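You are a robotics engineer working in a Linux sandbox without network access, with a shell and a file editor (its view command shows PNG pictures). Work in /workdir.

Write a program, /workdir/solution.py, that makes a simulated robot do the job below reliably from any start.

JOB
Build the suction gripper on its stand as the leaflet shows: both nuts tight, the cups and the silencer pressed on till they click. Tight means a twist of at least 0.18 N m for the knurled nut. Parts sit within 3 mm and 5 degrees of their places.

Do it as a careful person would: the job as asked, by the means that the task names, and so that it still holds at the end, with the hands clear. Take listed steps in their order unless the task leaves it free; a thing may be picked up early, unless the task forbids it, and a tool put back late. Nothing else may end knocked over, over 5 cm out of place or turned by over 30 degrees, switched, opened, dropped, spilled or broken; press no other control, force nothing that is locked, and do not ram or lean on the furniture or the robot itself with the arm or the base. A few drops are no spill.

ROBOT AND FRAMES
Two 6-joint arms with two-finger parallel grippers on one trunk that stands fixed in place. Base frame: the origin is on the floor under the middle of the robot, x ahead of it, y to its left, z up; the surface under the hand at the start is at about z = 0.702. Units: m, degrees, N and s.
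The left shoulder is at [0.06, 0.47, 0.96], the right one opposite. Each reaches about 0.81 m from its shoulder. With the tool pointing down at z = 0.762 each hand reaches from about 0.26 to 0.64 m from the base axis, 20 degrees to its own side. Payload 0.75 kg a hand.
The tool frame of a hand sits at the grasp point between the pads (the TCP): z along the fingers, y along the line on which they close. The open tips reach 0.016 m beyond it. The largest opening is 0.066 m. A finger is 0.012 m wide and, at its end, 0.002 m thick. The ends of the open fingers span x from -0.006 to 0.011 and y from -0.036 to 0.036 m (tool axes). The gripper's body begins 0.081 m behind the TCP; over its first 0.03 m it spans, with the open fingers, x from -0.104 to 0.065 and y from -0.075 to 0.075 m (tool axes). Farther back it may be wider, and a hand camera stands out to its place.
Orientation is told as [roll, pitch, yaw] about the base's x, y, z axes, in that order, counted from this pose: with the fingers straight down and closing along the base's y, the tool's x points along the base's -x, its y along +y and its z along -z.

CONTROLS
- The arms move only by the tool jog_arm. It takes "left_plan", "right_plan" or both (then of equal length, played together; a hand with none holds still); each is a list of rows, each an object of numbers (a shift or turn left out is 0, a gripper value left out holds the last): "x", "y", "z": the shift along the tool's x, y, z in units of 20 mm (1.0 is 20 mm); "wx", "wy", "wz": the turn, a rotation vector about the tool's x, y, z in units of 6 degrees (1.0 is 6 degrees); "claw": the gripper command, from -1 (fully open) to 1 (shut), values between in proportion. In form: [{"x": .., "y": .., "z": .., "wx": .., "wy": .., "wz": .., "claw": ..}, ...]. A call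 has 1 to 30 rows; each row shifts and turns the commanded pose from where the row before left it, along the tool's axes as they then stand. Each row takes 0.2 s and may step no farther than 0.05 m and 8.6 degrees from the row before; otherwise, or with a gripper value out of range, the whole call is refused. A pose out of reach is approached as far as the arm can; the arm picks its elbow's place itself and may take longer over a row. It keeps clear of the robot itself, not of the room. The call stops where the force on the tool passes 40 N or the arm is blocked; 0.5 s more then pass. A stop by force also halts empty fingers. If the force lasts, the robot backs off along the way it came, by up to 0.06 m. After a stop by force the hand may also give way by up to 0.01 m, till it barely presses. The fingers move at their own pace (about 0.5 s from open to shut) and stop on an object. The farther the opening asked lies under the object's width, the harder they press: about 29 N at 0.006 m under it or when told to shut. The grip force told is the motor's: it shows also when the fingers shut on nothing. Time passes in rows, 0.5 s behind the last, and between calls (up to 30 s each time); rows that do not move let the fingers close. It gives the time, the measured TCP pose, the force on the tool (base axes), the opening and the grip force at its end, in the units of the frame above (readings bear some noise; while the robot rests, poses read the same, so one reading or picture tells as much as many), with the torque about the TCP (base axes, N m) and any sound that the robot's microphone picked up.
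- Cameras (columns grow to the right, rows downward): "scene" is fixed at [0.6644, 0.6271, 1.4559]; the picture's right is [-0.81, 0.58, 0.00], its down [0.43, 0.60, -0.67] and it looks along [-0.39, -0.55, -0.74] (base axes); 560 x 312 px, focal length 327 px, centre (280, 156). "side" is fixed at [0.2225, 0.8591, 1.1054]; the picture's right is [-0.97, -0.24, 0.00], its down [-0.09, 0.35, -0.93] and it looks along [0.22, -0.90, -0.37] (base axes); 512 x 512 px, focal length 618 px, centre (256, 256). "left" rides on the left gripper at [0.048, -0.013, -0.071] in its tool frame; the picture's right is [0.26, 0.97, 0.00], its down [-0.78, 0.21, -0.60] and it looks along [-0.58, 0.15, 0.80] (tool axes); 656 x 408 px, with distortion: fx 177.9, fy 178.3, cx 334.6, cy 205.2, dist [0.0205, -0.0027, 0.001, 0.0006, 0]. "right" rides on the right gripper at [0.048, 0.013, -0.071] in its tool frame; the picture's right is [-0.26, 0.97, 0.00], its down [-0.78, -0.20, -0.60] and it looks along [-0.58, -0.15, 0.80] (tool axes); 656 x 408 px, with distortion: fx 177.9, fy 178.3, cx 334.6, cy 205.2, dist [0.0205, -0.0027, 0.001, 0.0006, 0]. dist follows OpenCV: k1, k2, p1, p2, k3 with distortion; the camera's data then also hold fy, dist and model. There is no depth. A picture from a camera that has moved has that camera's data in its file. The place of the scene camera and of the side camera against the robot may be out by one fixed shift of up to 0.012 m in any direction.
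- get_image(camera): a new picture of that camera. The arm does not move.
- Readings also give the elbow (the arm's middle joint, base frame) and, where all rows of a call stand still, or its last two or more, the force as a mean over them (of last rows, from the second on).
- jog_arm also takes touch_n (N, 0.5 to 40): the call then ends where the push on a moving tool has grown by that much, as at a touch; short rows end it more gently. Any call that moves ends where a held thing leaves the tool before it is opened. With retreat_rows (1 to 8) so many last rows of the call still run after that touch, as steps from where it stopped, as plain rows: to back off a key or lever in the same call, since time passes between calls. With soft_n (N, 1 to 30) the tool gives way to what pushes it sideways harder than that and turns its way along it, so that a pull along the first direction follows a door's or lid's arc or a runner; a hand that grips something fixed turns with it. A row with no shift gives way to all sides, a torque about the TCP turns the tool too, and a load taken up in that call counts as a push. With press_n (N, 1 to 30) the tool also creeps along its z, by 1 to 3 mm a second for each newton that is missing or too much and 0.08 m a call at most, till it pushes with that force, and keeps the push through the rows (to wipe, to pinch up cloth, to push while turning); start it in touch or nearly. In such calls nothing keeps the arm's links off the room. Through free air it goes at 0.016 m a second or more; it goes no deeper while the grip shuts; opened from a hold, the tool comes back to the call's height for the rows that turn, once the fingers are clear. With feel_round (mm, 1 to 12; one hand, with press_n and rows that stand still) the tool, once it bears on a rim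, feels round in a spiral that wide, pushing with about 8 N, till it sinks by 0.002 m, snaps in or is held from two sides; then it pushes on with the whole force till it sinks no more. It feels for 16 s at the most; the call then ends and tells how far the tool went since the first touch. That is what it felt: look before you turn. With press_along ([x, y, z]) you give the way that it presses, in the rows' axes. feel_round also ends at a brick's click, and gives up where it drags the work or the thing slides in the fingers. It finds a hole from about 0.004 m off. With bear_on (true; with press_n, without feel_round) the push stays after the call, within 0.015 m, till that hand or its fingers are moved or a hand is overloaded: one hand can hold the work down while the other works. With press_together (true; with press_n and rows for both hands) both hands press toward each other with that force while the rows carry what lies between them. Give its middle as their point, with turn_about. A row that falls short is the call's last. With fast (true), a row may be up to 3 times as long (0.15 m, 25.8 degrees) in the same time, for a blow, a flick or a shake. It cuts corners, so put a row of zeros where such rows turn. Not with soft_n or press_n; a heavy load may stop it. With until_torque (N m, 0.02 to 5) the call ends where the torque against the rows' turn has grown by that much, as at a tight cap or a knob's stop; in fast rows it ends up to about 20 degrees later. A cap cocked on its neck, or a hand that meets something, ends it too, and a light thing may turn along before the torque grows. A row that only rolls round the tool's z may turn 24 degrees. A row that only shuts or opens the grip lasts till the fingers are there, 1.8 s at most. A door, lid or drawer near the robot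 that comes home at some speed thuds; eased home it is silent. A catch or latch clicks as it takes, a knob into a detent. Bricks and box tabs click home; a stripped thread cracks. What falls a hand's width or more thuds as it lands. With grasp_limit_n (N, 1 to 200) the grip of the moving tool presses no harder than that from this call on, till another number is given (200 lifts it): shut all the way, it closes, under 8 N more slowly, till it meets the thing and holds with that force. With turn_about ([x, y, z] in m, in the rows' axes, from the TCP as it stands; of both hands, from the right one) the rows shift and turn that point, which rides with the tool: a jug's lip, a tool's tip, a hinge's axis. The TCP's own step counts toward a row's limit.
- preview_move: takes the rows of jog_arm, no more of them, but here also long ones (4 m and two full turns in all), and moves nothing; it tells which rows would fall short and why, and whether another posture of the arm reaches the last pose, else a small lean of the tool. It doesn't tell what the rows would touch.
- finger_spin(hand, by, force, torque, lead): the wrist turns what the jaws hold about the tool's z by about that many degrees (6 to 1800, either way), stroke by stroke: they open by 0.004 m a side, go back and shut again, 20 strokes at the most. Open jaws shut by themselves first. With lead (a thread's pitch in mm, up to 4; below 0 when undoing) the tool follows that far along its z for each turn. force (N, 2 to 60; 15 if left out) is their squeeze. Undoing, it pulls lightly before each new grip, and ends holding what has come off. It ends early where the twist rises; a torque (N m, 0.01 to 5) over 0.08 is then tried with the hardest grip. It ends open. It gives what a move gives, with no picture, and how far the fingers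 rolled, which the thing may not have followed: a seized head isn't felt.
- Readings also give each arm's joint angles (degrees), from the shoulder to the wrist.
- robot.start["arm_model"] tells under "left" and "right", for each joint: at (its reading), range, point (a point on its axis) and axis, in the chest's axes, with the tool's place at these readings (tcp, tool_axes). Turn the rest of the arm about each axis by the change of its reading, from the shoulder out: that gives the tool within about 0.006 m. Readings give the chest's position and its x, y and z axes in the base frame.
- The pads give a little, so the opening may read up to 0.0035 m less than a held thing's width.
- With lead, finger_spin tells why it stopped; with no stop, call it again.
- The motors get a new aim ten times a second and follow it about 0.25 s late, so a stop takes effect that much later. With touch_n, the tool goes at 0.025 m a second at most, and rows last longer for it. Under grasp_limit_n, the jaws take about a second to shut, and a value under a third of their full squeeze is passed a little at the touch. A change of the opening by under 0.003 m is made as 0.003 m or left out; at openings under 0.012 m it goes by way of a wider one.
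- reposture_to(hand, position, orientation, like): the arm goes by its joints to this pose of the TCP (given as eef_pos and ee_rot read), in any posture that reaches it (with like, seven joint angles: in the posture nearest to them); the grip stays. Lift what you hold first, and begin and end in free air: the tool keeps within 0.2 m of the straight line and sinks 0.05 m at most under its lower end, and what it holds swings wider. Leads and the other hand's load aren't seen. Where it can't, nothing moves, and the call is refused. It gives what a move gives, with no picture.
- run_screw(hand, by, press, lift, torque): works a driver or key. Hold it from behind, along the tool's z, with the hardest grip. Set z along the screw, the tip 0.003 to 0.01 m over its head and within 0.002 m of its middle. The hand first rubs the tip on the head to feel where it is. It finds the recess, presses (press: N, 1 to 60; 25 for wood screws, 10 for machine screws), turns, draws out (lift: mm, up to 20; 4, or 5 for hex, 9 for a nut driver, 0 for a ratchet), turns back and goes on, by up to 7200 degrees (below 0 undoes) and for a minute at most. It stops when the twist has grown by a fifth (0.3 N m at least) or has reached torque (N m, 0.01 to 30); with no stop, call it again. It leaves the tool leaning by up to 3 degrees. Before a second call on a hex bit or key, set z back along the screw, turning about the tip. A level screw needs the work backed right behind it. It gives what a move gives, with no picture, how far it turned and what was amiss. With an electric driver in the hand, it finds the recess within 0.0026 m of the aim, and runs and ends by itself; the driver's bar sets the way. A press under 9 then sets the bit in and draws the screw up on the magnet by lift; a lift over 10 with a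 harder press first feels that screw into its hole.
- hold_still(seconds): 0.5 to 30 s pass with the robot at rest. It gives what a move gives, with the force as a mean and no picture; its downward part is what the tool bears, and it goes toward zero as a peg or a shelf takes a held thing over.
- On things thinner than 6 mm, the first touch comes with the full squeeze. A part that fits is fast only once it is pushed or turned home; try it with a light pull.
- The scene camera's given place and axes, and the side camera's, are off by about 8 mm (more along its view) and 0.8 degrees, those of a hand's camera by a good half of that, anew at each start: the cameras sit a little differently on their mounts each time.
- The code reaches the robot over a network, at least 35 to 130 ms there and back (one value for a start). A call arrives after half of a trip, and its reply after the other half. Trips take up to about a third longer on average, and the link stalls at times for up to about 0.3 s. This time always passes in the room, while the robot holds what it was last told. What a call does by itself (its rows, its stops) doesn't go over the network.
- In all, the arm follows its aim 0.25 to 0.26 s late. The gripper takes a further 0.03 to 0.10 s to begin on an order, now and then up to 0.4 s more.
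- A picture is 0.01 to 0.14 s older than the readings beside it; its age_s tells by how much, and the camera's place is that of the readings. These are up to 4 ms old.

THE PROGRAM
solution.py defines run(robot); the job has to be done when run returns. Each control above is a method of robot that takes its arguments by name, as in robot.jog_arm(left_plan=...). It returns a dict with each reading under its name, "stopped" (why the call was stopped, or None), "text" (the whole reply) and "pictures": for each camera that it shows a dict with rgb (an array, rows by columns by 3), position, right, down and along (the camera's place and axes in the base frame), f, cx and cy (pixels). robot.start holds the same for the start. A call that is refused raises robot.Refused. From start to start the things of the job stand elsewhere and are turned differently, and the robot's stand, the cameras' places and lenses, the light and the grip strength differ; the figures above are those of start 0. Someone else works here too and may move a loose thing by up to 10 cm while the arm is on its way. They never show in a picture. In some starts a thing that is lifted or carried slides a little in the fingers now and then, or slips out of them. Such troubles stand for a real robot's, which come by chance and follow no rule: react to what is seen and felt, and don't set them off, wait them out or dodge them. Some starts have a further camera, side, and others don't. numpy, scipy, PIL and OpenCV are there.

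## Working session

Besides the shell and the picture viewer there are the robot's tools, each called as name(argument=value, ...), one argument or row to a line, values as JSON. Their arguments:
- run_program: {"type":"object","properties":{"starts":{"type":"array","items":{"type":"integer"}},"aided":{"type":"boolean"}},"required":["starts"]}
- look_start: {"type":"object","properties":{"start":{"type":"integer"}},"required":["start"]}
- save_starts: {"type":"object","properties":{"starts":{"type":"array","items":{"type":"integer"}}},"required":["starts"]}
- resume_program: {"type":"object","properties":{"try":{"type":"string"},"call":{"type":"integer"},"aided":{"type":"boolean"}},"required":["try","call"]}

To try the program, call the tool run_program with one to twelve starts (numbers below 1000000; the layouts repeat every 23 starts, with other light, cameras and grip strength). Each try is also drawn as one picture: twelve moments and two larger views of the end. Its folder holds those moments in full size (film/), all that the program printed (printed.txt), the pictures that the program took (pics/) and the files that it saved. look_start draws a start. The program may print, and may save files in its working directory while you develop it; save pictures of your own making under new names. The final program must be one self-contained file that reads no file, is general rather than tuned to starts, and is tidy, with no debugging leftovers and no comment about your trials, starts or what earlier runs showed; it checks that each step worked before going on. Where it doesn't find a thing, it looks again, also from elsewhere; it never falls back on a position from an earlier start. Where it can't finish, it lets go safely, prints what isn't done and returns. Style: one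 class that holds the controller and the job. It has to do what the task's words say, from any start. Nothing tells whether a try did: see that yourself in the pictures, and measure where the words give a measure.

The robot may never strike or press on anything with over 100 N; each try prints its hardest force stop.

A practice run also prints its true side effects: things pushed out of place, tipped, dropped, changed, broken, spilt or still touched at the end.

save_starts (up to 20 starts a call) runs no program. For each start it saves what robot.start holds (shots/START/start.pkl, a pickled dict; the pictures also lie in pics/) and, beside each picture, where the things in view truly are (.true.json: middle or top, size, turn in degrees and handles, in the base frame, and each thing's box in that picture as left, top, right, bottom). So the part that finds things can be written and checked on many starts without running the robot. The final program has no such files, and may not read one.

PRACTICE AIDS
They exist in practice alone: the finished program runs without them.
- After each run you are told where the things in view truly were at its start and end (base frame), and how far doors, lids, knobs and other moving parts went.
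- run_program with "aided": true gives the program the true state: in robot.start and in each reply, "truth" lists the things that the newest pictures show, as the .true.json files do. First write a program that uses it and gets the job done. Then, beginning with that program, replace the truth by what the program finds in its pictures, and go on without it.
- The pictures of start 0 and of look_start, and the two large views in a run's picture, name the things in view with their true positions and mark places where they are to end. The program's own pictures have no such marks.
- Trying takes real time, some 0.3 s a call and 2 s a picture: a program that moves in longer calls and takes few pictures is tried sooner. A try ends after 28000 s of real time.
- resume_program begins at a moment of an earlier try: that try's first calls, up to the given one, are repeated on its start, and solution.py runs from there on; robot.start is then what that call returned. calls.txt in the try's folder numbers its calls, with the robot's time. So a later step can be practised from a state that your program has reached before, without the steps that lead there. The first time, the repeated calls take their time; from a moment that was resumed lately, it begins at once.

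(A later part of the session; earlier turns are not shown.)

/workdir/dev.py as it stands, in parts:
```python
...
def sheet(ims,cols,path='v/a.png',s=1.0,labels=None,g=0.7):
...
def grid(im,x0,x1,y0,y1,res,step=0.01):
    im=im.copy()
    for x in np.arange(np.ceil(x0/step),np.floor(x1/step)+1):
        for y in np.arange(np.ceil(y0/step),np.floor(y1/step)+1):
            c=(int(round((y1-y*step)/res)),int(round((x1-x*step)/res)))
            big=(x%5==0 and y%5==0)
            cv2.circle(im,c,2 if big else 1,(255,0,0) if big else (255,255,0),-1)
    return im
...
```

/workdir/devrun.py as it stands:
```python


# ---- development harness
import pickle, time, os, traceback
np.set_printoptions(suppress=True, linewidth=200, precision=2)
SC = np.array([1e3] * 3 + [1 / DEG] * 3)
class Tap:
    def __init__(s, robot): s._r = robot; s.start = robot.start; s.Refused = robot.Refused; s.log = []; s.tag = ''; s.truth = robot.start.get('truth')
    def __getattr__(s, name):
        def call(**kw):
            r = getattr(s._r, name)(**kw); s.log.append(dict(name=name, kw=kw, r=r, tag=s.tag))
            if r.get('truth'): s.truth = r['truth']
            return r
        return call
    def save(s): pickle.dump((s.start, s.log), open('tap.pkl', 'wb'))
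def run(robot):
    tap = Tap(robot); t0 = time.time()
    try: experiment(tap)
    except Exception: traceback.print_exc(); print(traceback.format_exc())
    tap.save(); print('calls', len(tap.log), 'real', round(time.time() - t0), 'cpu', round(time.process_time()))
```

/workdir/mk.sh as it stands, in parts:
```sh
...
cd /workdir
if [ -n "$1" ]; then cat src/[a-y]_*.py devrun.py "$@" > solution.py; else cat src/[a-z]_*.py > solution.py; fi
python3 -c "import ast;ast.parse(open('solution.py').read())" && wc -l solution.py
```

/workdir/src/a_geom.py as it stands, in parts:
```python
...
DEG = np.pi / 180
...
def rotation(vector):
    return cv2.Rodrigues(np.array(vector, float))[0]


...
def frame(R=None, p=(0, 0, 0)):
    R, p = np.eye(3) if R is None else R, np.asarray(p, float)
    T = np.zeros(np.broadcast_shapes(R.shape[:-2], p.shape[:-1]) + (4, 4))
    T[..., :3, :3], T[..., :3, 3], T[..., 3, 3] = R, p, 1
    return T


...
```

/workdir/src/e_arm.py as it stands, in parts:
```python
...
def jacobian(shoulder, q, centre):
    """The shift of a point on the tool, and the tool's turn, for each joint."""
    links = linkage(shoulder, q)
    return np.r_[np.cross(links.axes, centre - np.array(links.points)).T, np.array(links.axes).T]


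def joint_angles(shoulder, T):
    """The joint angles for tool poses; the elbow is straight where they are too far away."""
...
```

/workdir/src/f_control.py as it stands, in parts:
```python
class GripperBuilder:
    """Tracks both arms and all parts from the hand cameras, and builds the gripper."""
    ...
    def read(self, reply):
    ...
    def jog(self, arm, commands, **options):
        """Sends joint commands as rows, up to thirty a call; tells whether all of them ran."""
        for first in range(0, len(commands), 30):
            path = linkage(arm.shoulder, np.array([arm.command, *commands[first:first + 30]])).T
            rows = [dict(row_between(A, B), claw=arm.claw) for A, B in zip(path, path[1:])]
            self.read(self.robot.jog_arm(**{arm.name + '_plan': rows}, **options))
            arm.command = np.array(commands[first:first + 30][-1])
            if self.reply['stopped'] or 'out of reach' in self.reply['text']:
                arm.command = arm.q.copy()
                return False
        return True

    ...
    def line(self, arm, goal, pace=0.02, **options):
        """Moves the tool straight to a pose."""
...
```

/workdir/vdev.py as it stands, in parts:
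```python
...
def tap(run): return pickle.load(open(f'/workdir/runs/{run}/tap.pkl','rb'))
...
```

run_program(
  starts=[0,4,7,9],
  aided=true,
)

```text
start 0: the program ran to its end; ended at 95 s after 79 calls; force stops 0; side effects: none; picture: runs/007_start0/film.png
truly, at the start (base frame, m): gripper manifold middle [0.422, 0.272, 0.729], turned 0.0 degrees; keeper plate middle [0.431, -0.184, 0.72], turned -3.0 degrees; suction stem middle [0.375, 0.414, 0.745], turned -98.0 degrees; suction stem middle [0.369, 0.366, 0.745], turned -98.0 degrees; suction stem middle [0.425, 0.407, 0.745], turned -98.0 degrees; suction stem middle [0.419, 0.359, 0.745], turned -98.0 degrees; suction stem middle [0.474, 0.4, 0.745], turned -98.0 degrees; suction stem middle [0.468, 0.353, 0.745], turned -98.0 degrees; spacer middle [0.524, 0.394, 0.733], turned -98.0 degrees; spacer middle [0.518, 0.346, 0.733], turned -98.0 degrees; green suction cup middle [0.303, -0.35, 0.713], turned -127.0 degrees; green suction cup middle [0.433, -0.274, 0.729], turned -164.0 degrees; red suction cup middle [0.491, -0.262, 0.734], turned -105.0 degrees; red suction cup middle [0.344, -0.287, 0.734], turned -50.0 degrees; orange suction cup middle [0.27, -0.086, 0.712], turned 142.0 degrees; orange suction cup middle [0.489, -0.094, 0.716], turned -98.0 degrees
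truly, at the end (base frame, m): gripper manifold middle [0.455, 0.05, 0.759], turned -90.0 degrees; keeper plate middle [0.431, -0.184, 0.72], turned -3.0 degrees; suction stem middle [0.375, 0.414, 0.745], turned -98.0 degrees; suction stem middle [0.369, 0.366, 0.745], turned -98.0 degrees; suction stem middle [0.425, 0.407, 0.745], turned -98.0 degrees; suction stem middle [0.419, 0.359, 0.745], turned -98.0 degrees; suction stem middle [0.474, 0.4, 0.745], turned -98.0 degrees; suction stem middle [0.468, 0.353, 0.745], turned -98.0 degrees; spacer middle [0.524, 0.394, 0.733], turned -98.0 degrees; spacer middle [0.518, 0.346, 0.733], turned -98.0 degrees; green suction cup middle [0.303, -0.35, 0.713], turned -127.0 degrees; green suction cup middle [0.433, -0.274, 0.729], turned -164.0 degrees; red suction cup middle [0.491, -0.262, 0.734], turned -105.0 degrees; red suction cup middle [0.344, -0.287, 0.734], turned -50.0 degrees; orange suction cup middle [0.27, -0.086, 0.712], turned 142.0 degrees; orange suction cup middle [0.489, -0.094, 0.716], turned -98.0 degrees
.   0.1 -0.  -0.   0. ]
  hover err [ 0.1   0.1  -3.22  0.16 -0.37  0.29]
  down: z 778.3 F [-2.8 -1.3  1.4] M [-0.05  0.01  0.01] w 55.8 gf 29.4 stop None {}
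   err [  0.4    0.17 -25.02   0.17  -0.3    0.19]
  down: z 773.7 F [-2.9 -2.3  0.1] M [ 0.01  0.02 -0.01] w 55.8 gf 28.8 stop None {}
   err [  0.23   0.05 -20.4    0.16  -0.3    0.17]
  down: z 769.1 F [ 0.4 -5.2 -1.7] M [0.01 0.05 0.01] w 55.8 gf 28.7 stop None {}
   err [  0.46   0.6  -15.92  -0.04  -0.09   0.05]
  look left down manifold 0.06/14 BAD [-0.4 -0.3 -0.  -0.1  0.  -0.3] | stand 1.00/27 [-0.1  0.  -0.1 -0.   0.   0.1]
  down: z 764.0 F [ 2.4 -8.1  0.1] M [ 0.05 -0.07 -0.04] w 55.8 gf 28.9 stop None {}
   err [  0.4    0.75 -10.77  -0.05   0.13   0.03]
  down: z 763.9 F [ 0.4 -5.4  7.3] M [ 0.   -0.18  0.02] w 55.8 gf 29.0 stop None {}
   err [  0.27   0.74 -10.63   0.05   0.13   0.02]
  down: z 763.8 F [-2.8 -1.5  7.3] M [ 0.   -0.12 -0.01] w 55.8 gf 29.0 stop None {}
   err [ -0.1    0.85 -10.51   0.07   0.23   0.12]
  down: z 763.4 F [-8.6  3.8 12.7] M [-0.08 -0.06 -0.07] w 55.8 gf 29.3 stop None {}
   err [ -0.39   0.84 -10.19   0.07   0.33   0.12]
  look left down manifold 0.15/34 BAD [-1.2  0.  -0.5 -0.2  0.1  0.4] | stand 1.00/29 [ 0.1 -0.  -0.1 -0.  -0.   0. ]
time_s: 88.6
left_eef_pos: [0.4549, 0.0489, 0.7613]
left_ee_rot: [-2.8, -2.0, 83.2]
left_wrist_force: [-8.6, 3.8, 12.7]
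left_moment: [-0.08, -0.06, -0.07]
left_grip_width: 0.0558
left_grip_force: 29.3
left_joint angles: [48.0, 60.3, 0.0, 48.3, -3.5, 70.6, 132.3]
left_elbow: [0.2539, 0.254, 1.057]
right_eef_pos: [0.2643, -0.4481, 0.9783]
right_ee_rot: [2.0, 2.6, 0.2]
right_wrist_force: [-0.4, 0.5, 0.0]
right_moment: [0.0, 0.01, 0.01]
right_grip_width: 0.0659
right_grip_force: 0.0
right_joint angles: [4.1, -25.5, 0.0, 130.7, 2.2, 77.3, 3.3]
right_elbow: [-0.0149, -0.4749, 1.2561]
left joints allow a turn about the tool's z of: [300.0, -40.0]
chest position: [-0.0003, 0.0002, 0.96]
chest axes: [[1.0, 0.0, 0.0003], [0.0, 1.0, 0.0], [-0.0003, 0.0, 1.0]]
  opened: z 749.6 F [-5.1  4.6  2.2] M [-0.05 -0.06 -0.06] w 65.9 gf 0.2 stop None {}
  look left after stand 0.96/43 [-0.4 -1.1  0.7 -0.1  0.1 -0. ] | manifold 0.98/214 [ 0.3  0.4 -9.   0.2  0.2  0.1]
placed [-0.08  1.06 -2.71  0.01 -0.07  0.01]
  look left check stand 0.88/121 [-1.1  0.6 -1.1  0.2  0.1  0.1] | manifold 0.94/259 [-0.3  0.6 -1.1  0.5 -0.4  0. ] | keeper 0.93/56 [ 7.1  3.6  0.3 -0.  -0.   0.2]
placed [-0.13  0.45 -1.84 -0.29  0.24  0.01]
calls 79 real 137 cpu 1

start 4: the program ran to its end; ended at 93 s after 76 calls; force stops 0; side effects: none; picture: runs/007_start4/film.png
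truly, at the start (base frame, m): gripper manifold middle [0.422, 0.263, 0.729], turned -7.0 degrees; keeper plate middle [0.434, -0.192, 0.72], turned -3.0 degrees; suction stem middle [0.362, 0.427, 0.745], turned -95.0 degrees; suction stem middle [0.358, 0.379, 0.745], turned -95.0 degrees; suction stem middle [0.412, 0.423, 0.745], turned -95.0 degrees; suction stem middle [0.407, 0.375, 0.745], turned -95.0 degrees; suction stem middle [0.461, 0.418, 0.745], turned -95.0 degrees; suction stem middle [0.457, 0.371, 0.745], turned -95.0 degrees; spacer middle [0.511, 0.414, 0.733], turned -95.0 degrees; spacer middle [0.507, 0.366, 0.733], turned -95.0 degrees; green suction cup middle [0.527, -0.111, 0.713], turned -36.0 degrees; green suction cup middle [0.455, -0.308, 0.729], turned 73.0 degrees; red suction cup middle [0.37, -0.322, 0.734], turned 93.0 degrees; red suction cup middle [0.269, -0.248, 0.718], turned -34.0 degrees; orange suction cup middle [0.256, -0.144, 0.712], turned -134.0 degrees; orange suction cup middle [0.419, 0.012, 0.722], turned -178.0 degrees
truly, at the end (base frame, m): gripper manifold middle [0.455, 0.05, 0.759], turned -90.0 degrees; keeper plate middle [0.434, -0.192, 0.72], turned -3.0 degrees; suction stem middle [0.362, 0.427, 0.745], turned -95.0 degrees; suction stem middle [0.358, 0.379, 0.745], turned -95.0 degrees; suction stem middle [0.412, 0.423, 0.745], turned -95.0 degrees; suction stem middle [0.407, 0.375, 0.745], turned -95.0 degrees; suction stem middle [0.461, 0.418, 0.745], turned -95.0 degrees; suction stem middle [0.457, 0.371, 0.745], turned -95.0 degrees; spacer middle [0.511, 0.414, 0.733], turned -95.0 degrees; spacer middle [0.507, 0.366, 0.733], turned -95.0 degrees; green suction cup middle [0.527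, -0.111, 0.713], turned -36.0 degrees; green suction cup middle [0.455, -0.308, 0.729], turned 73.0 degrees; red suction cup middle [0.37, -0.322, 0.734], turned 93.0 degrees; red suction cup middle [0.269, -0.248, 0.718], turned -34.0 degrees; orange suction cup middle [0.256, -0.144, 0.712], turned -134.0 degrees; orange suction cup middle [0.419, 0.012, 0.721], turned -170.0 degrees
rr [-0.28 -0.3   2.05 -0.11  0.24  0.05]
  down: z 770.8 F [-3.4  4.3 -4.8] M [ 0.02 -0.03  0.06] w 55.9 gf 23.2 stop None {}
   err [ -0.58  -0.44 -17.45   0.11   0.03   0.04]
  down: z 770.8 F [-3.9  3.4  0.6] M [0.24 0.18 0.15] w 55.9 gf 23.4 stop None {}
   err [ -1.11   0.02 -17.43   0.21   0.23  -0.06]
  down: z 770.8 F [-4.7  5.   4.1] M [0.25 0.22 0.07] w 55.9 gf 22.9 stop None {}
   err [ -1.11   0.15 -17.4    0.31   0.23  -0.05]
  look left down manifold 1.00/226 [-0.  -0.1  0.   0.2 -0.   0. ] | stand 0.79/23 [ 0.2 -0.4  0.2 -0.1 -0.  -0. ]
  down: z 770.4 F [-5.9  5.8  7.5] M [0.27 0.29 0.01] w 55.9 gf 22.2 stop None {}
   err [ -1.08  -0.37 -17.03   0.22   0.22  -0.06]
  down: z 770.3 F [-7.2  8.1 11.2] M [ 0.23  0.38 -0.02] w 55.9 gf 22.9 stop None {}
   err [ -1.08  -0.27 -16.93   0.22   0.22  -0.06]
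  down: z 770.3 F [-8.2  9.8 14.6] M [ 0.27  0.48 -0.01] w 55.9 gf 23.2 stop None {}
   err [ -1.18  -0.17 -16.93   0.22   0.22  -0.06]
  down: z 770.2 F [-13.4  13.1  16.4] M [ 0.29  0.48 -0.08] w 55.9 gf 23.3 stop None {}
   err [ -1.24   0.06 -16.81   0.32   0.32   0.04]
  look left down manifold 1.00/225 BAD [-0.  -0.1  0.2  0.9 -0.1 -0. ] | stand 0.83/24 [ 0.1 -0.3  0.1 -0.  -0.  -0. ]
time_s: 87.4
left_eef_pos: [0.4564, 0.0546, 0.7695]
left_ee_rot: [0.9, 0.4, 91.5]
left_wrist_force: [-13.4, 13.1, 16.4]
left_moment: [0.29, 0.48, -0.08]
left_grip_width: 0.0559
left_grip_force: 23.3
left_joint angles: [46.0, 59.8, 0.0, 47.7, 1.0, 72.8, 137.2]
left_elbow: [0.2609, 0.2622, 1.059]
right_eef_pos: [0.2751, -0.4435, 0.9771]
right_ee_rot: [3.0, -0.3, -3.9]
right_wrist_force: [-0.3, 0.3, 0.1]
right_moment: [0.01, 0.02, 0.02]
right_grip_width: 0.0659
right_grip_force: 0.2
right_joint angles: [4.3, -25.4, 0.0, 130.9, 3.1, 73.9, 7.3]
right_elbow: [-0.0151, -0.4759, 1.2571]
left joints allow a turn about the tool's z of: [310.0, -30.0]
chest position: [-0.0004, 0.0001, 0.9601]
chest axes: [[1.0, 0.0, 0.0005], [0.0, 1.0, -0.0003], [-0.0005, 0.0003, 1.0]]
  opened: z 759.1 F [-5.   6.3  1.4] M [0.05 0.01 0.02] w 65.9 gf 0.0 stop None {}
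  look left after stand 0.86/48 [-0.4  0.5 -0.1  0.1  0.1  0.1] | manifold 0.99/228 BAD [ -0.7   0.6 -14.7  -0.1  -0.1   0.5]
placed [ -0.61   0.09 -16.75   0.24   0.45   0.03]
  look left check stand 0.95/38 [-0.8  1.  -1.4  0.3  0.1 -0.1] | manifold 0.94/260 BAD [ -0.2  -0.  -14.9   0.5  -0.4   0.6] | keeper 1.00/76 [ 2.9 -2.4  1.  -0.1 -0.1 -1. ]
placed [ -0.94   0.48 -16.97   0.27   0.46   0.06]
calls 76 real 130 cpu 1

start 7: the program ran to its end; ended at 42 s after 28 calls; force stops 0; side effects: none; picture: runs/007_start7/film.png
truly, at the start (base frame, m): gripper manifold middle [0.496, 0.157, 0.729], turned 8.0 degrees; keeper plate middle [0.532, -0.285, 0.72], turned -3.0 degrees; suction stem middle [0.422, 0.31, 0.745], turned -89.0 degrees; suction stem middle [0.423, 0.262, 0.745], turned -89.0 degrees; suction stem middle [0.472, 0.311, 0.745], turned -89.0 degrees; suction stem middle [0.473, 0.263, 0.745], turned -89.0 degrees; suction stem middle [0.522, 0.312, 0.745], turned -89.0 degrees; suction stem middle [0.523, 0.264, 0.745], turned -89.0 degrees; spacer middle [0.572, 0.313, 0.733], turned -89.0 degrees; spacer middle [0.573, 0.265, 0.733], turned -89.0 degrees; green suction cup middle [0.418, -0.217, 0.713], turned -140.0 degrees; green suction cup middle [0.596, -0.409, 0.729], turned 102.0 degrees; red suction cup middle [0.363, -0.402, 0.718], turned 39.0 degrees; red suction cup middle [0.582, -0.199, 0.718], turned 158.0 degrees; orange suction cup middle [0.437, -0.185, 0.712], turned -98.0 degrees; orange suction cup middle [0.587, -0.078, 0.722], turned 142.0 degrees
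truly, at the end (base frame, m): gripper manifold middle [0.496, 0.157, 0.729], turned 8.0 degrees; keeper plate middle [0.532, -0.285, 0.72], turned -3.0 degrees; suction stem middle [0.422, 0.31, 0.745], turned -89.0 degrees; suction stem middle [0.423, 0.262, 0.745], turned -89.0 degrees; suction stem middle [0.472, 0.311, 0.745], turned -89.0 degrees; suction stem middle [0.473, 0.263, 0.745], turned -89.0 degrees; suction stem middle [0.522, 0.312, 0.745], turned -89.0 degrees; suction stem middle [0.523, 0.264, 0.745], turned -89.0 degrees; spacer middle [0.572, 0.313, 0.733], turned -89.0 degrees; spacer middle [0.573, 0.265, 0.733], turned -89.0 degrees; green suction cup middle [0.418, -0.217, 0.713], turned -140.0 degrees; green suction cup middle [0.596, -0.409, 0.729], turned 102.0 degrees; red suction cup middle [0.363, -0.402, 0.718], turned 39.0 degrees; red suction cup middle [0.582, -0.199, 0.718], turned 158.0 degrees; orange suction cup middle [0.437, -0.185, 0.712], turned -98.0 degrees; orange suction cup middle [0.587, -0.078, 0.722], turned 142.0 degrees
stand 187.41573033707866 [ 0.53 -0.04  0.7 ]
  look right stand stand 0.89/321 [ 0.5  1.9  2.  -0.1  0.1 -0. ]
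  look right stand stand 0.90/363 [-1.  -2.3 -0.8  0.1  0.1  0.3]
  look right stand stand 0.88/205 [ 0.9  1.6  0.6  0.3 -0.1  0.3]
  look right stand stand 0.93/317 [-0.3 -0.8 -0.4 -0.3 -0.1 -0.2]
right offset [ 1.3  -0.08 -0.18 -2.68 -1.61  1.83] stand [558.21 -29.19 702.03]
  look left stand stand 0.91/313 [-0.1  5.  -4.   3.  -1.5 -0.5]
  look left stand stand 0.88/364 [ 1.8 -1.2 -1.1 -0.8 -0.  -0.3]
  look left stand stand 0.84/196 [ 0.  -2.   0.3 -0.5 -0.2 -0.5]
  look left stand stand 0.88/274 [ 0.7  1.5  1.1  0.2  0.  -0. ]
left offset [ 1.21  0.07 -0.17 -2.93 -0.29  0.42] stand [559.2  -30.28 702.04]
  look left man manifold 1.00/272 [ 3.3 -0.5 -0.1  0.  -0.2  0.2]
 plan manifold inf
Traceback (most recent call last):
  File "solution.py", line 867, in run
    try: experiment(tap)
         ~~~~~~~~~~^^^^^
  File "solution.py", line 955, in experiment
    arm,k,G,_=plan(b,m,goal(),G,np.zeros(1),.066,[L])
    ^^^^^^^^^
ValueError: not enough values to unpack (expected 4, got 0)
Traceback (most recent call last):
  File "solution.py", line 867, in run
    try: experiment(tap)
         ~~~~~~~~~~^^^^^
  File "solution.py", line 955, in experiment
    arm,k,G,_=plan(b,m,goal(),G,np.zeros(1),.066,[L])
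    ^^^^^^^^^
ValueError: not enough values to unpack (expected 4, got 0)

calls 28 real 49 cpu 1

start 9: the program ran to its end; ended at 92 s after 79 calls; force stops 0; side effects: none; picture: runs/007_start9/film.png
truly, at the start (base frame, m): gripper manifold middle [0.282, 0.158, 0.729], turned 96.0 degrees; keeper plate middle [0.386, -0.174, 0.72], turned 0.0 degrees; suction stem middle [0.267, 0.397, 0.745], turned -90.0 degrees; suction stem middle [0.266, 0.349, 0.745], turned -90.0 degrees; suction stem middle [0.317, 0.397, 0.745], turned -90.0 degrees; suction stem middle [0.316, 0.349, 0.745], turned -90.0 degrees; suction stem middle [0.367, 0.397, 0.745], turned -90.0 degrees; suction stem middle [0.366, 0.349, 0.745], turned -90.0 degrees; spacer middle [0.417, 0.397, 0.733], turned -90.0 degrees; spacer middle [0.416, 0.349, 0.733], turned -90.0 degrees; green suction cup middle [0.253, -0.255, 0.713], turned -89.0 degrees; green suction cup middle [0.335, -0.038, 0.713], turned 165.0 degrees; red suction cup middle [0.453, -0.108, 0.718], turned 16.0 degrees; red suction cup middle [0.364, -0.327, 0.734], turned -89.0 degrees; orange suction cup middle [0.391, -0.215, 0.712], turned -105.0 degrees; orange suction cup middle [0.414, -0.326, 0.734], turned -89.0 degrees
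truly, at the end (base frame, m): gripper manifold middle [0.42, 0.05, 0.769], turned -91.0 degrees; keeper plate middle [0.386, -0.174, 0.72], turned 0.0 degrees; suction stem middle [0.267, 0.397, 0.745], turned -90.0 degrees; suction stem middle [0.266, 0.349, 0.745], turned -90.0 degrees; suction stem middle [0.317, 0.397, 0.745], turned -90.0 degrees; suction stem middle [0.316, 0.349, 0.745], turned -90.0 degrees; suction stem middle [0.367, 0.397, 0.745], turned -90.0 degrees; suction stem middle [0.366, 0.349, 0.745], turned -90.0 degrees; spacer middle [0.417, 0.397, 0.733], turned -90.0 degrees; spacer middle [0.416, 0.349, 0.733], turned -90.0 degrees; green suction cup middle [0.253, -0.255, 0.713], turned -89.0 degrees; green suction cup middle [0.335, -0.038, 0.713], turned 165.0 degrees; red suction cup middle [0.453, -0.108, 0.718], turned 16.0 degrees; red suction cup middle [0.364, -0.327, 0.734], turned -89.0 degrees; orange suction cup middle [0.391, -0.215, 0.712], turned -105.0 degrees; orange suction cup middle [0.414, -0.326, 0.734], turned -89.0 degrees
   0. ]
  hover err [-0.5   0.02  0.57  0.03 -0.03 -0.12]
  down: z 775.7 F [-2.2  3.5 -3.7] M [ 0.08  0.09 -0.05] w 55.9 gf 28.0 stop None {}
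   err [ -1.95   1.   -21.77   0.37   0.48  -0.07]
  down: z 773.1 F [-3.6  5.5 -3.4] M [ 0.07  0.07 -0.07] w 55.9 gf 28.0 stop None {}
   err [ -1.78   1.15 -19.25   0.37   0.58  -0.08]
  down: z 771.2 F [-3.3  4.5 -2.1] M [ 0.19  0.09 -0.02] w 55.9 gf 28.0 stop None {}
   err [ -2.25   1.6  -17.22   0.48   0.68  -0.08]
  look left down manifold 0.98/224 [ 0.   0.   0.   0.1 -0.  -0. ] | stand 1.00/31 [ 0.3 -0.1  0.2 -0.  -0.  -0. ]
  down: z 770.5 F [-4.9  7.4  3.2] M [ 0.16  0.17 -0.02] w 55.9 gf 28.0 stop None {}
   err [ -2.32   1.82 -16.63   0.44   0.65  -0.08]
  down: z 770.6 F [-5.2  6.1  6.2] M [ 0.18  0.18 -0.03] w 55.9 gf 27.9 stop None {}
   err [ -3.8    3.68 -16.57   0.86   1.03  -0.09]
  down: z 770.6 F [-6.3  6.8  9.4] M [ 0.19  0.23 -0.04] w 55.9 gf 28.0 stop None {}
   err [ -4.33   4.19 -16.54   0.97   1.12  -0.09]
  down: z 770.8 F [-4.8  5.8 11.3] M [ 0.22  0.32 -0.08] w 55.9 gf 28.3 stop None {}
   err [ -5.56   5.37 -16.59   1.29   1.4   -0.1 ]
  look left down manifold 1.00/227 BAD [-0.1 -0.3  0.1  1.2 -0.2  0.1] | stand 0.00/0 BAD [0. 0. 0. 0. 0. 0.]
time_s: 85.6
left_eef_pos: [0.4146, 0.0505, 0.7675]
left_ee_rot: [-2.2, -1.3, 85.0]
left_wrist_force: [-4.8, 5.8, 11.3]
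left_moment: [0.22, 0.32, -0.08]
left_grip_width: 0.0559
left_grip_force: 28.3
left_joint angles: [50.7, 52.9, 0.0, 62.1, -2.7, 64.4, 136.8]
left_elbow: [0.2339, 0.257, 1.094]
right_eef_pos: [0.2777, -0.4483, 0.9792]
right_ee_rot: [3.2, -0.4, 1.2]
right_wrist_force: [0.9, 0.2, -0.2]
right_moment: [0.01, -0.02, 0.04]
right_grip_width: 0.066
right_grip_force: 0.1
right_joint angles: [2.8, -24.9, 0.0, 130.1, 3.3, 74.5, 0.6]
right_elbow: [-0.0119, -0.4741, 1.257]
left joints allow a turn about the tool's z of: [310.0, -30.0]
chest position: [-0.0002, 0.0001, 0.9599]
chest axes: [[1.0, 0.0, 0.0002], [0.0, 1.0, -0.0001], [-0.0002, 0.0001, 1.0]]
  opened: z 759.3 F [-1.6  3.1  0.2] M [0.08 0.05 0.02] w 66.0 gf 0.1 stop None {}
  look left after stand 0.95/96 [-0.1  0.7 -1.4  0.1 -0.   0.1] | manifold 0.42/96 BAD [ 1.9 -2.  -5.7  1.9  5.1 -1.6]
placed [ -6.49   6.18 -16.71   1.36   1.36  -0.12]
  look left check stand 0.75/68 [-1.1 -0.9 -1.1 -0.   0.3  0.8] | manifold 0.41/114 BAD [-2.1  3.1 -0.1  2.   8.1 -2.2] | keeper 0.96/126 [ 4.2 -4.5  0.9 -0.  -0.3 -1.5]
placed [ -6.85   6.43 -16.93   1.38   1.39  -0.07]
calls 79 real 126 cpu 2
```

```bash
cd /workdir && python3 - <<'E'
s=open('devrun.py').read()
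s=s.replace("""    tap = Tap(robot); t0 = time.time()
""","""    tap = Tap(robot); t0 = time.time(); out = sys.stdout; sys.stdout = open('log.txt', 'w', buffering=1)
""").replace("import pickle, time, os, traceback","import pickle, time, os, sys, traceback").replace("traceback.print_exc(); print(traceback.format_exc())","print(traceback.format_exc()); print(traceback.format_exc()[-400:], file=out)").replace("tap.save(); print(","sys.stdout = out; tap.save(); print(")
open('devrun.py','w').write(s)
E
sed -n 12,32p runs/007_start0/printed.txt | cut -c1-200; echo; sed -n 12,28p runs/007_start9/printed.txt | cut -c1-200
cat > show.py <<'E'
from vdev import *
def show(run,tags,s=.8,cols=3,sl=slice(None),crop=None):
    L=[l for l in tap(run)[1] if l['name']=='get_image' and (tags is None or l['tag'] in tags)][sl]
    ims=[list(l['r']['pictures'].values())[0]['rgb'] for l in L]
    if crop: ims=[i[crop[1]:crop[3],crop[0]:crop[2]] for i in ims]
    sheet(ims,cols,s=s,labels=[f"{i} {l['tag']}" for i,l in enumerate(L)],g=.8)
if __name__=='__main__': eval('show('+sys.argv[1]+')')
E
python3 show.py "'007_start0',('pre','at','shut','held','over','hover','down','after'),sl=slice(0,12)"
```

```text
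  look left man manifold 1.00/262 [-0.1  3.5  2.1 -0.  -0.1  0.9]
 plan manifold 1.5655461988957138 left 14
  look left pre manifold 1.00/228 [ 2.5 -2.2  1.1 -0.1 -0.2  0. ]
  look left pre2 manifold 1.00/226 [ 0.9 -0.2  0.2 -0.  -0.1 -0. ]
  look left at manifold 0.97/217 [-0.2 -0.3 -0.   0.1  0.1  0. ]
  miss [ 1.12  0.93  0.37  0.08 -0.14 -0.03]
  open: z 724.0 F [ 2.4 -2.5 -2.7] M [0.08 0.03 0.05] w 65.9 gf 0.0 stop None {}
  shut: z 723.9 F [ 1.2 -1.3 -0.3] M [0.1  0.18 0.01] w 55.8 gf 29.0 stop None {}
  look left shut manifold 0.97/217 [-1.2  0.8 -0.   0.2 -0.1 -0.1]
  lifted: z 766.9 F [ 1.  -1.4 -8.9] M [-0.03 -0.04 -0.03] w 55.8 gf 28.9 stop None {}
  look left held manifold 0.92/205 [ 0.   0.   0.  -0.1 -0.1  0. ]
  slid [ 0.07  0.   -0.02 -0.06  0.06 -0.01]
  look left over manifold 0.21/48 BAD [-1.4 -0.6 -0.8  0.   0.1  0.2] | stand 0.00/0 BAD [0. 0. 0. 0. 0. 0.]
  look left hover manifold 0.19/43 BAD [-0.6 -0.4 -0.4 -0.1  0.1 -0.1] | stand 1.00/27 [-1.3  0.4 -1.   0.1  0.2  0.1]
  hover err [-0.11  2.64  1.73  0.25  0.09  0.08]
  look left hover manifold 0.22/50 BAD [-0.9 -0.4 -1.  -0.5  0.1 -0.2] | stand 1.00/28 [-0.3 -0.  -0.2 -0.   0.1  0. ]
  hover err [ 0.19  2.23 -1.55  0.27  0.27  0.16]
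  look left hover manifold 0.06/13 BAD [-0.1 -0.1 -0.1 -0.  -0.  -0.2] | stand 1.00/27 [ 0.1 -0.   0.1 -0.  -0.   0. ]
  hover err [ 0.1   0.1  -3.22  0.16 -0.37  0.29]
  down: z 778.3 F [-2.8 -1.3  1.4] M [-0.05  0.01  0.01] w 55.8 gf 29.4 stop None {}
   err [  0.4    0.17 -25.02   0.17  -0.3    0.19]

left offset [ 0.34  0.11 -0.93 -2.5  -1.18 -2.67] stand [412.47  65.58 702.05]
  look left man manifold 1.00/277 [ 6.3 -5.2  0.8  0.3 -0.1 -0.7]
 plan manifold 1.3308882507871287 left 14
  look left pre manifold 1.00/232 [ 1.7  2.4  0.4  0.4 -0.  -0.1]
  look left pre2 manifold 1.00/230 [-0.1  0.3  0.1  0.1 -0.2  0. ]
  look left at manifold 0.98/223 [-0.   0.4 -0.1  0.1 -0.1  0. ]
  miss [ 1.21 -1.16  0.57 -0.42 -0.19  0.59]
  open: z 723.6 F [-0.6  1.1 -2.3] M [-0.04 -0.04  0.  ] w 66.0 gf 0.0 stop None {}
  shut: z 723.9 F [ 0.1  0.2 -0.2] M [ 0.14  0.04 -0.03] w 55.9 gf 27.9 stop None {}
  look left shut manifold 0.98/224 [-0.9 -1.1 -0.1 -0.  -0.3 -0. ]
  lifted: z 769.2 F [ 3.9 -3.9 -9.2] M [ 0.   -0.01 -0.02] w 55.9 gf 28.6 stop None {}
  look left held manifold 0.93/211 [-0.  -0.   0.   0.  -0.1  0.1]
  slid [-0.    0.06 -0.   -0.14  0.   -0.06]
  look left over manifold 0.95/217 [ 0.   0.2 -0.   0.1 -0.  -0. ] | stand 0.97/31 [-0.7 -0.7 -0.4 -0.1  0.1 -0. ]
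  look left hover manifold 0.98/223 [ 0.  0.  0.  0. -0. -0.] | stand 1.00/17 BAD [-0. -0.  0. -0.  0.  0.]
  hover err [-3.19  2.48 -1.51  0.41  0.36  0.06]
  look left hover manifold 0.97/222 [ 0.  0.  0.  0. -0. -0.] | stand 1.00/30 [-0.2 -0.1 -0.3 -0.   0.  -0. ]
```

View /workdir/v/a.png

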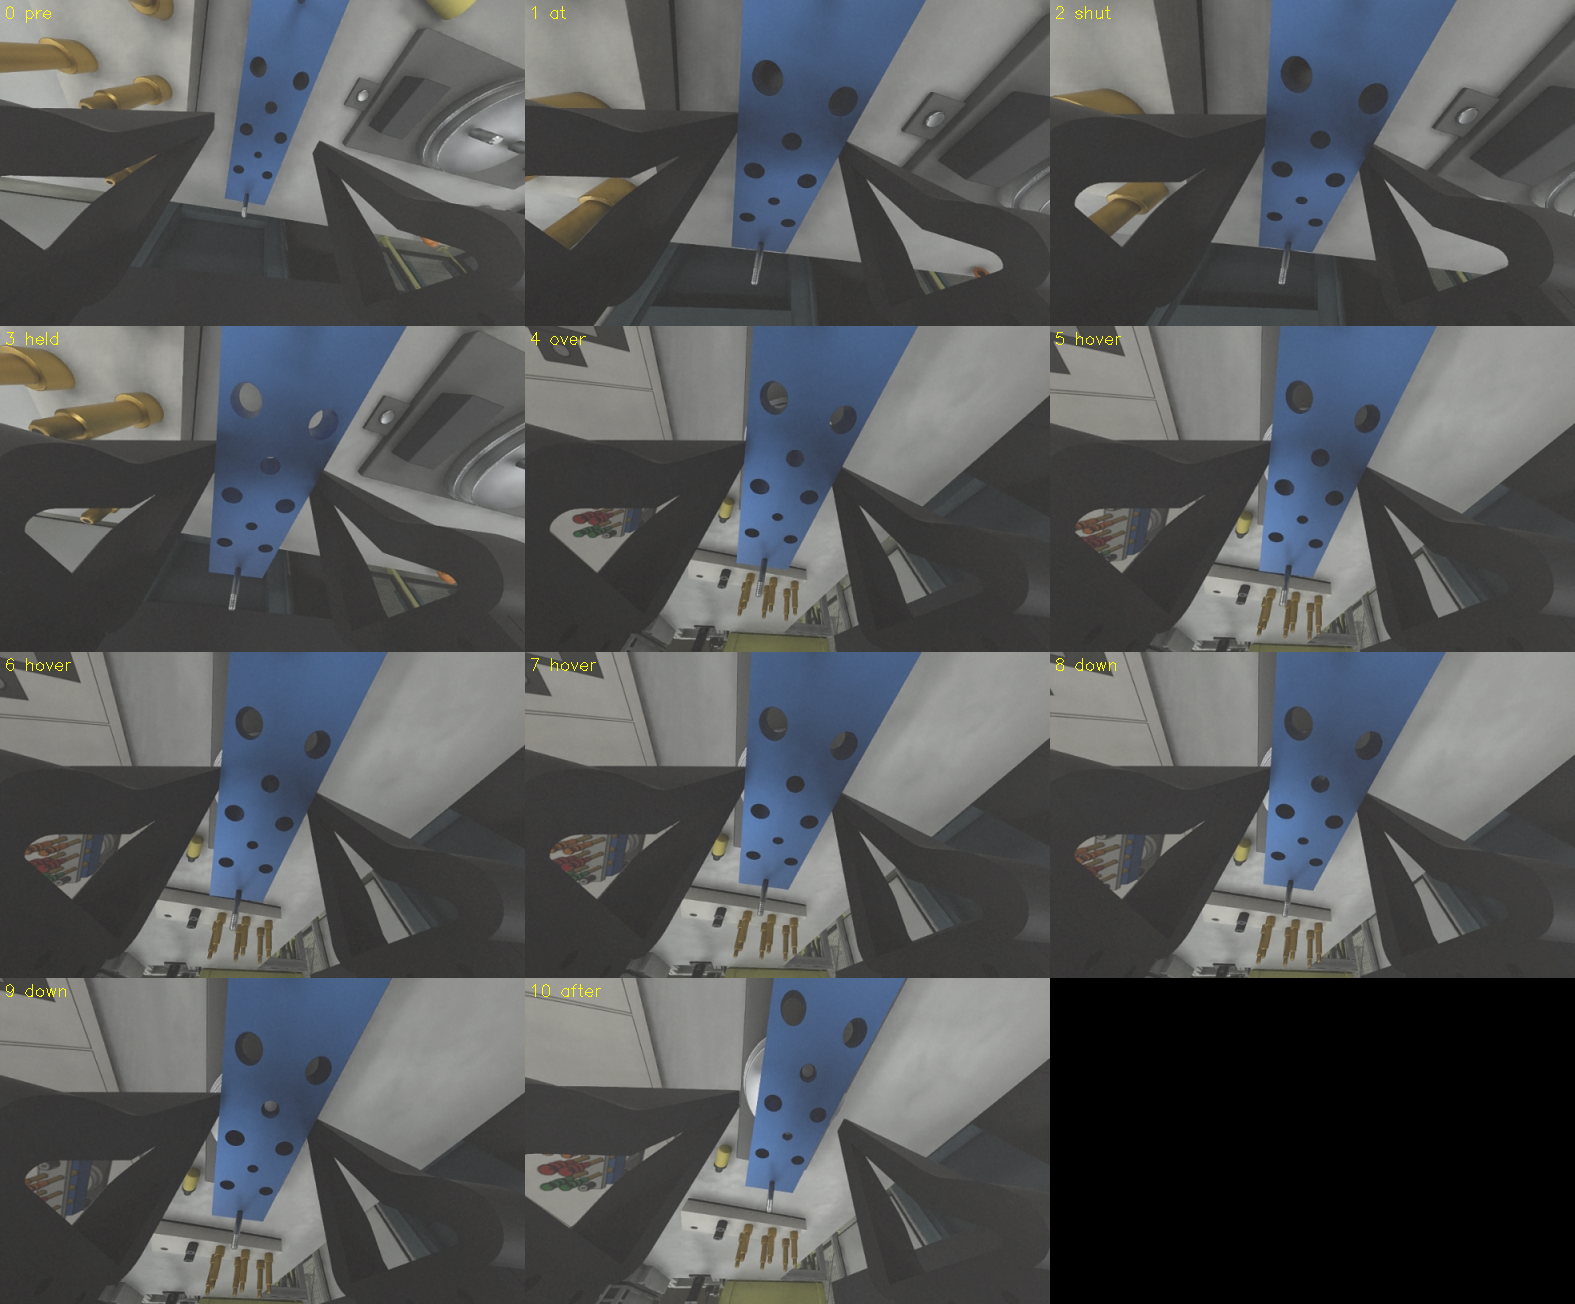

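```bash
cd /workdir && cat > ident.py <<'E'
from vdev import *
def series(run):
    st,L=tap(run); b=GripperBuilder(Record(start=st)); out=[]
    cmd={a.name:a.reading.copy() for a in b.arms}
    for l in L:
        if l['name']=='get_image': continue
        r=l['r']; b.read(r)
        for a in b.arms:
            rows=l['kw'].get(a.name+'_plan')
            if not rows: continue
            qs=[joint_angles(a.shoulder,cmd[a.name])]
            for row in rows:
                cmd[a.name]=cmd[a.name]@frame(rotation(np.array([row.get(k,0) for k in('wx','wy','wz')])*6*DEG),np.array([row.get(k,0) for k in'xyz'])*.02); qs.append(joint_angles(a.shoulder,cmd[a.name]))
            W=np.r_[r[a.name+'_wrist_force'],r[a.name+'_moment']]; J=jacobian(a.shoulder,a.q,a.reading[:3,3]); q=joint_angles(a.shoulder,a.reading)
            out.append(Record(arm=a.name,q=q,q0=a.q,cmd=qs[-1],qs=np.array(qs),tau=-J.T@W,J=J,W=W,gf=r[a.name+'_grip_force'],t=r['time_s'],stop=r['stopped'],text=r['text']))
            if r['stopped'] or 'out of reach' in r['text']: cmd[a.name]=a.reading.copy()
    return out
if __name__=='__main__':
    import matplotlib; matplotlib.use('Agg'); import matplotlib.pyplot as plt
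    fig,ax=plt.subplots(2,3,figsize=(15,9))
    for run in('007_start0','007_start4','007_start9'):
        S=[s for s in series(run) if s.arm=='left']
        E=np.array([s.cmd-s.q for s in S]); T=np.array([s.tau for s in S])
        for j in range(6): ax.flat[j].plot(E[:,j]/DEG,T[:,j],'.'); ax.flat[j].grid(True)
        print([np.polyfit(E[:,j],T[:,j],1).round(2) for j in range(6)])
    plt.tight_layout(); plt.savefig('v/a.png',dpi=70)
E
python3 ident.py
```

```text
Traceback (most recent call last):
  File "/workdir/ident.py", line 19, in <module>
    import matplotlib; matplotlib.use('Agg'); import matplotlib.pyplot as plt
    ^^^^^^^^^^^^^^^^^
ModuleNotFoundError: No module named 'matplotlib'
```

View /workdir/v/a.png

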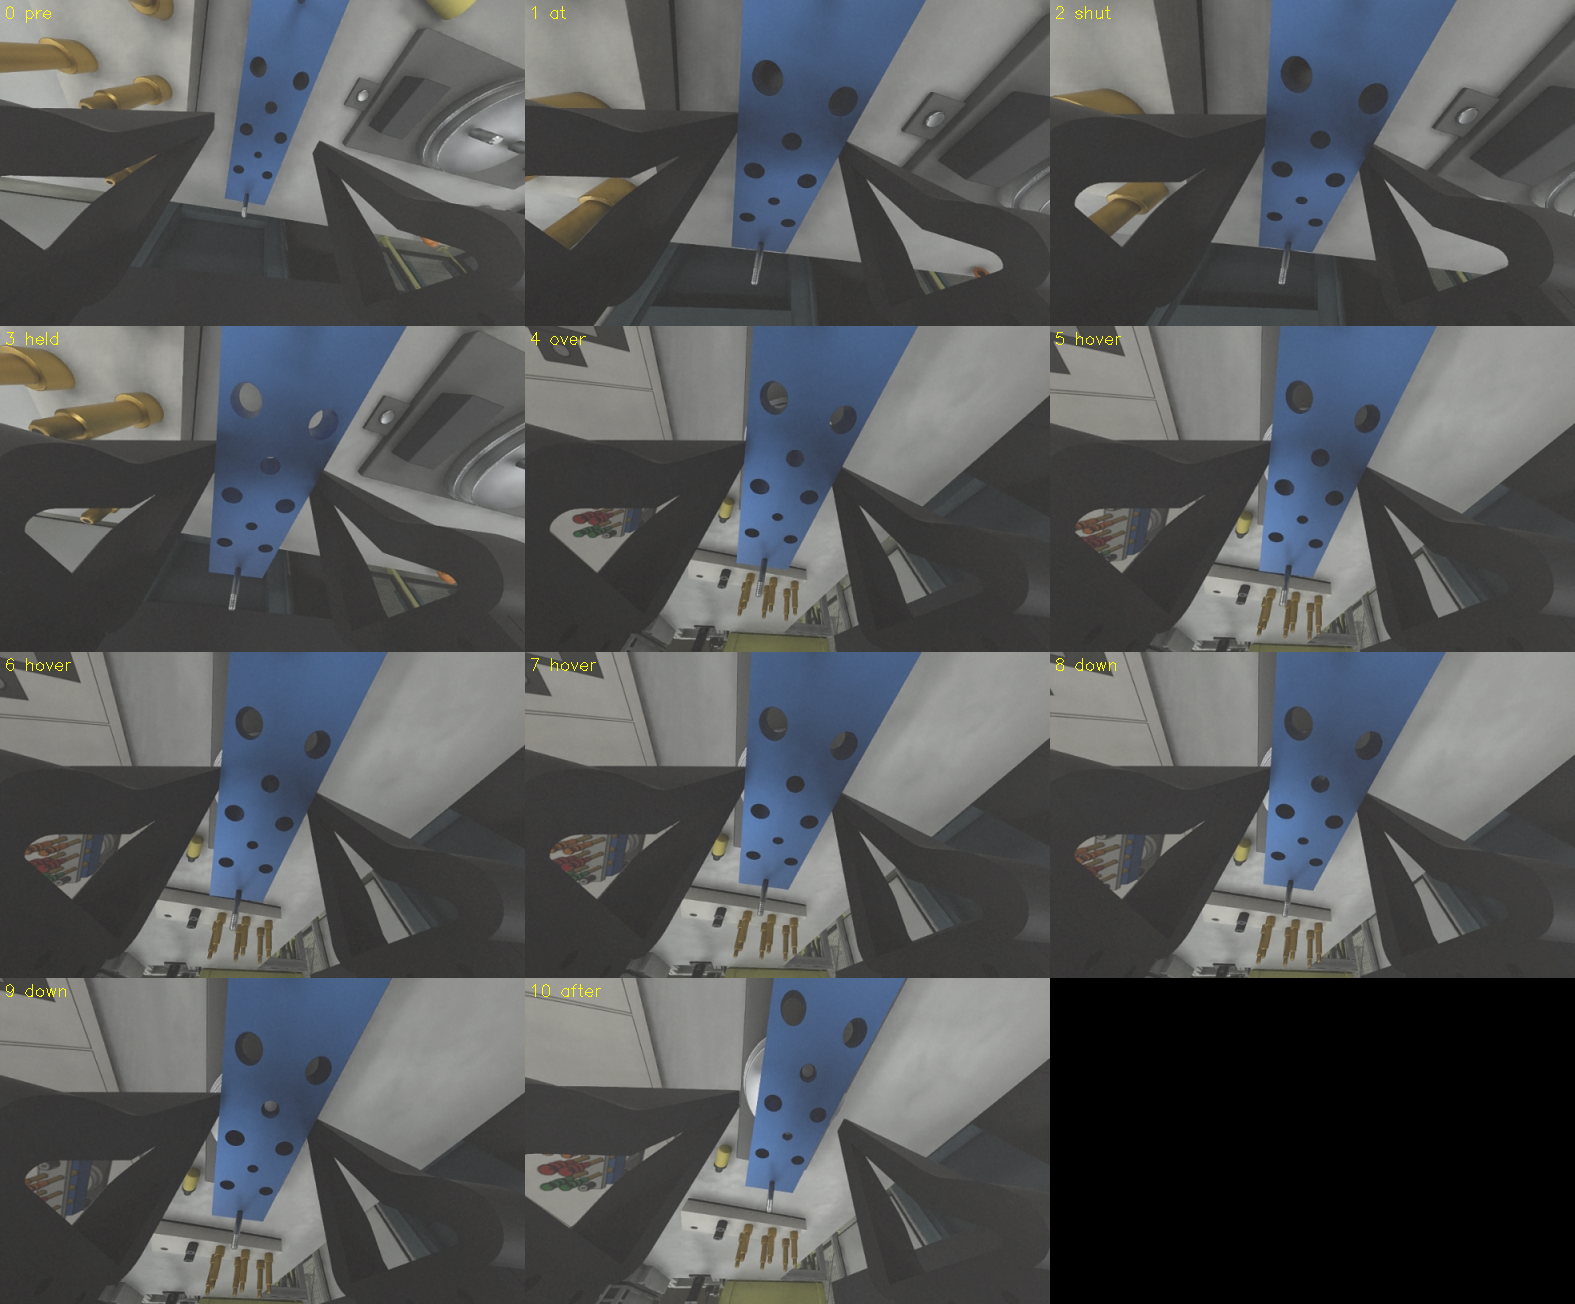

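```bash
cd /workdir && cat >> dev.py <<'E'
def plot(series,title='',W=480,H=320,lines=False,equal=False):
    im=np.full((H,W,3),255,np.uint8); X=np.concatenate([np.ravel(s[0]) for s in series]); Y=np.concatenate([np.ravel(s[1]) for s in series])
    lo=np.array([X.min(),Y.min()]); hi=np.array([X.max(),Y.max()]); pad=(hi-lo)*.06+1e-9; lo-=pad; hi+=pad
    px=lambda x,y:(int((x-lo[0])/(hi[0]-lo[0])*W),int(H-(y-lo[1])/(hi[1]-lo[1])*H))
    for k in (0,1):
        st=10**np.floor(np.log10((hi[k]-lo[k])/2)); st*=2 if (hi[k]-lo[k])/st>10 else 1
        for v in np.arange(np.ceil(lo[k]/st),hi[k]/st)*st:
            a,b=(px(v,lo[1]),px(v,hi[1])) if k==0 else (px(lo[0],v),px(hi[0],v))
            cv2.line(im,a,b,(120,)*3 if abs(v)<1e-9 else (225,)*3,1); cv2.putText(im,'%g'%round(v,6),(a[0]+2,a[1]-3),0,.38,(0,0,0),1)
    C=[(220,0,0),(0,150,0),(0,0,230),(200,120,0),(160,0,160),(0,160,160)]
    for i,(x,y) in enumerate(series):
        P=[px(a,b) for a,b in zip(x,y)]
        for p in P: cv2.circle(im,p,2,C[i%6],-1)
        if lines: cv2.polylines(im,[np.array(P)],False,C[i%6],1)
    cv2.putText(im,title,(60,14),0,.5,(0,0,0),1); return im
E
python3 - <<'E'
s=open('/workdir/ident.py').read()
s=s[:s.index("if __name__")]+"""if __name__=='__main__':
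    from dev import plot
    P=[[] for j in range(6)]
    for run in('007_start0','007_start4','007_start9'):
        S=[s for s in series(run) if s.arm=='left']
        E=np.array([s.cmd-s.q for s in S]); T=np.array([s.tau for s in S])
        for j in range(6): P[j].append((E[:,j]/DEG,T[:,j]))
        print([np.polyfit(E[:,j],T[:,j],1).round(2) for j in range(6)])
    sheet([plot(p) for p in P],3,g=1)
"""
open('/workdir/ident.py','w').write(s)
E
python3 ident.py
```

```text
[array([70.71,  0.05]), array([77.72,  0.32]), array([99.5 , -0.33]), array([28.04,  0.21]), array([56.15,  0.49]), array([ 5.51, -0.01])]
[array([3.31, 0.05]), array([85.83,  0.49]), array([91.79, -0.99]), array([5.15, 0.09]), array([73.75,  0.47]), array([ 2.97, -0.01])]
[array([9.25, 0.01]), array([91.95,  0.13]), array([150.99,  -1.15]), array([2.7 , 0.03]), array([81.41,  0.29]), array([ 3.44, -0.02])]
```

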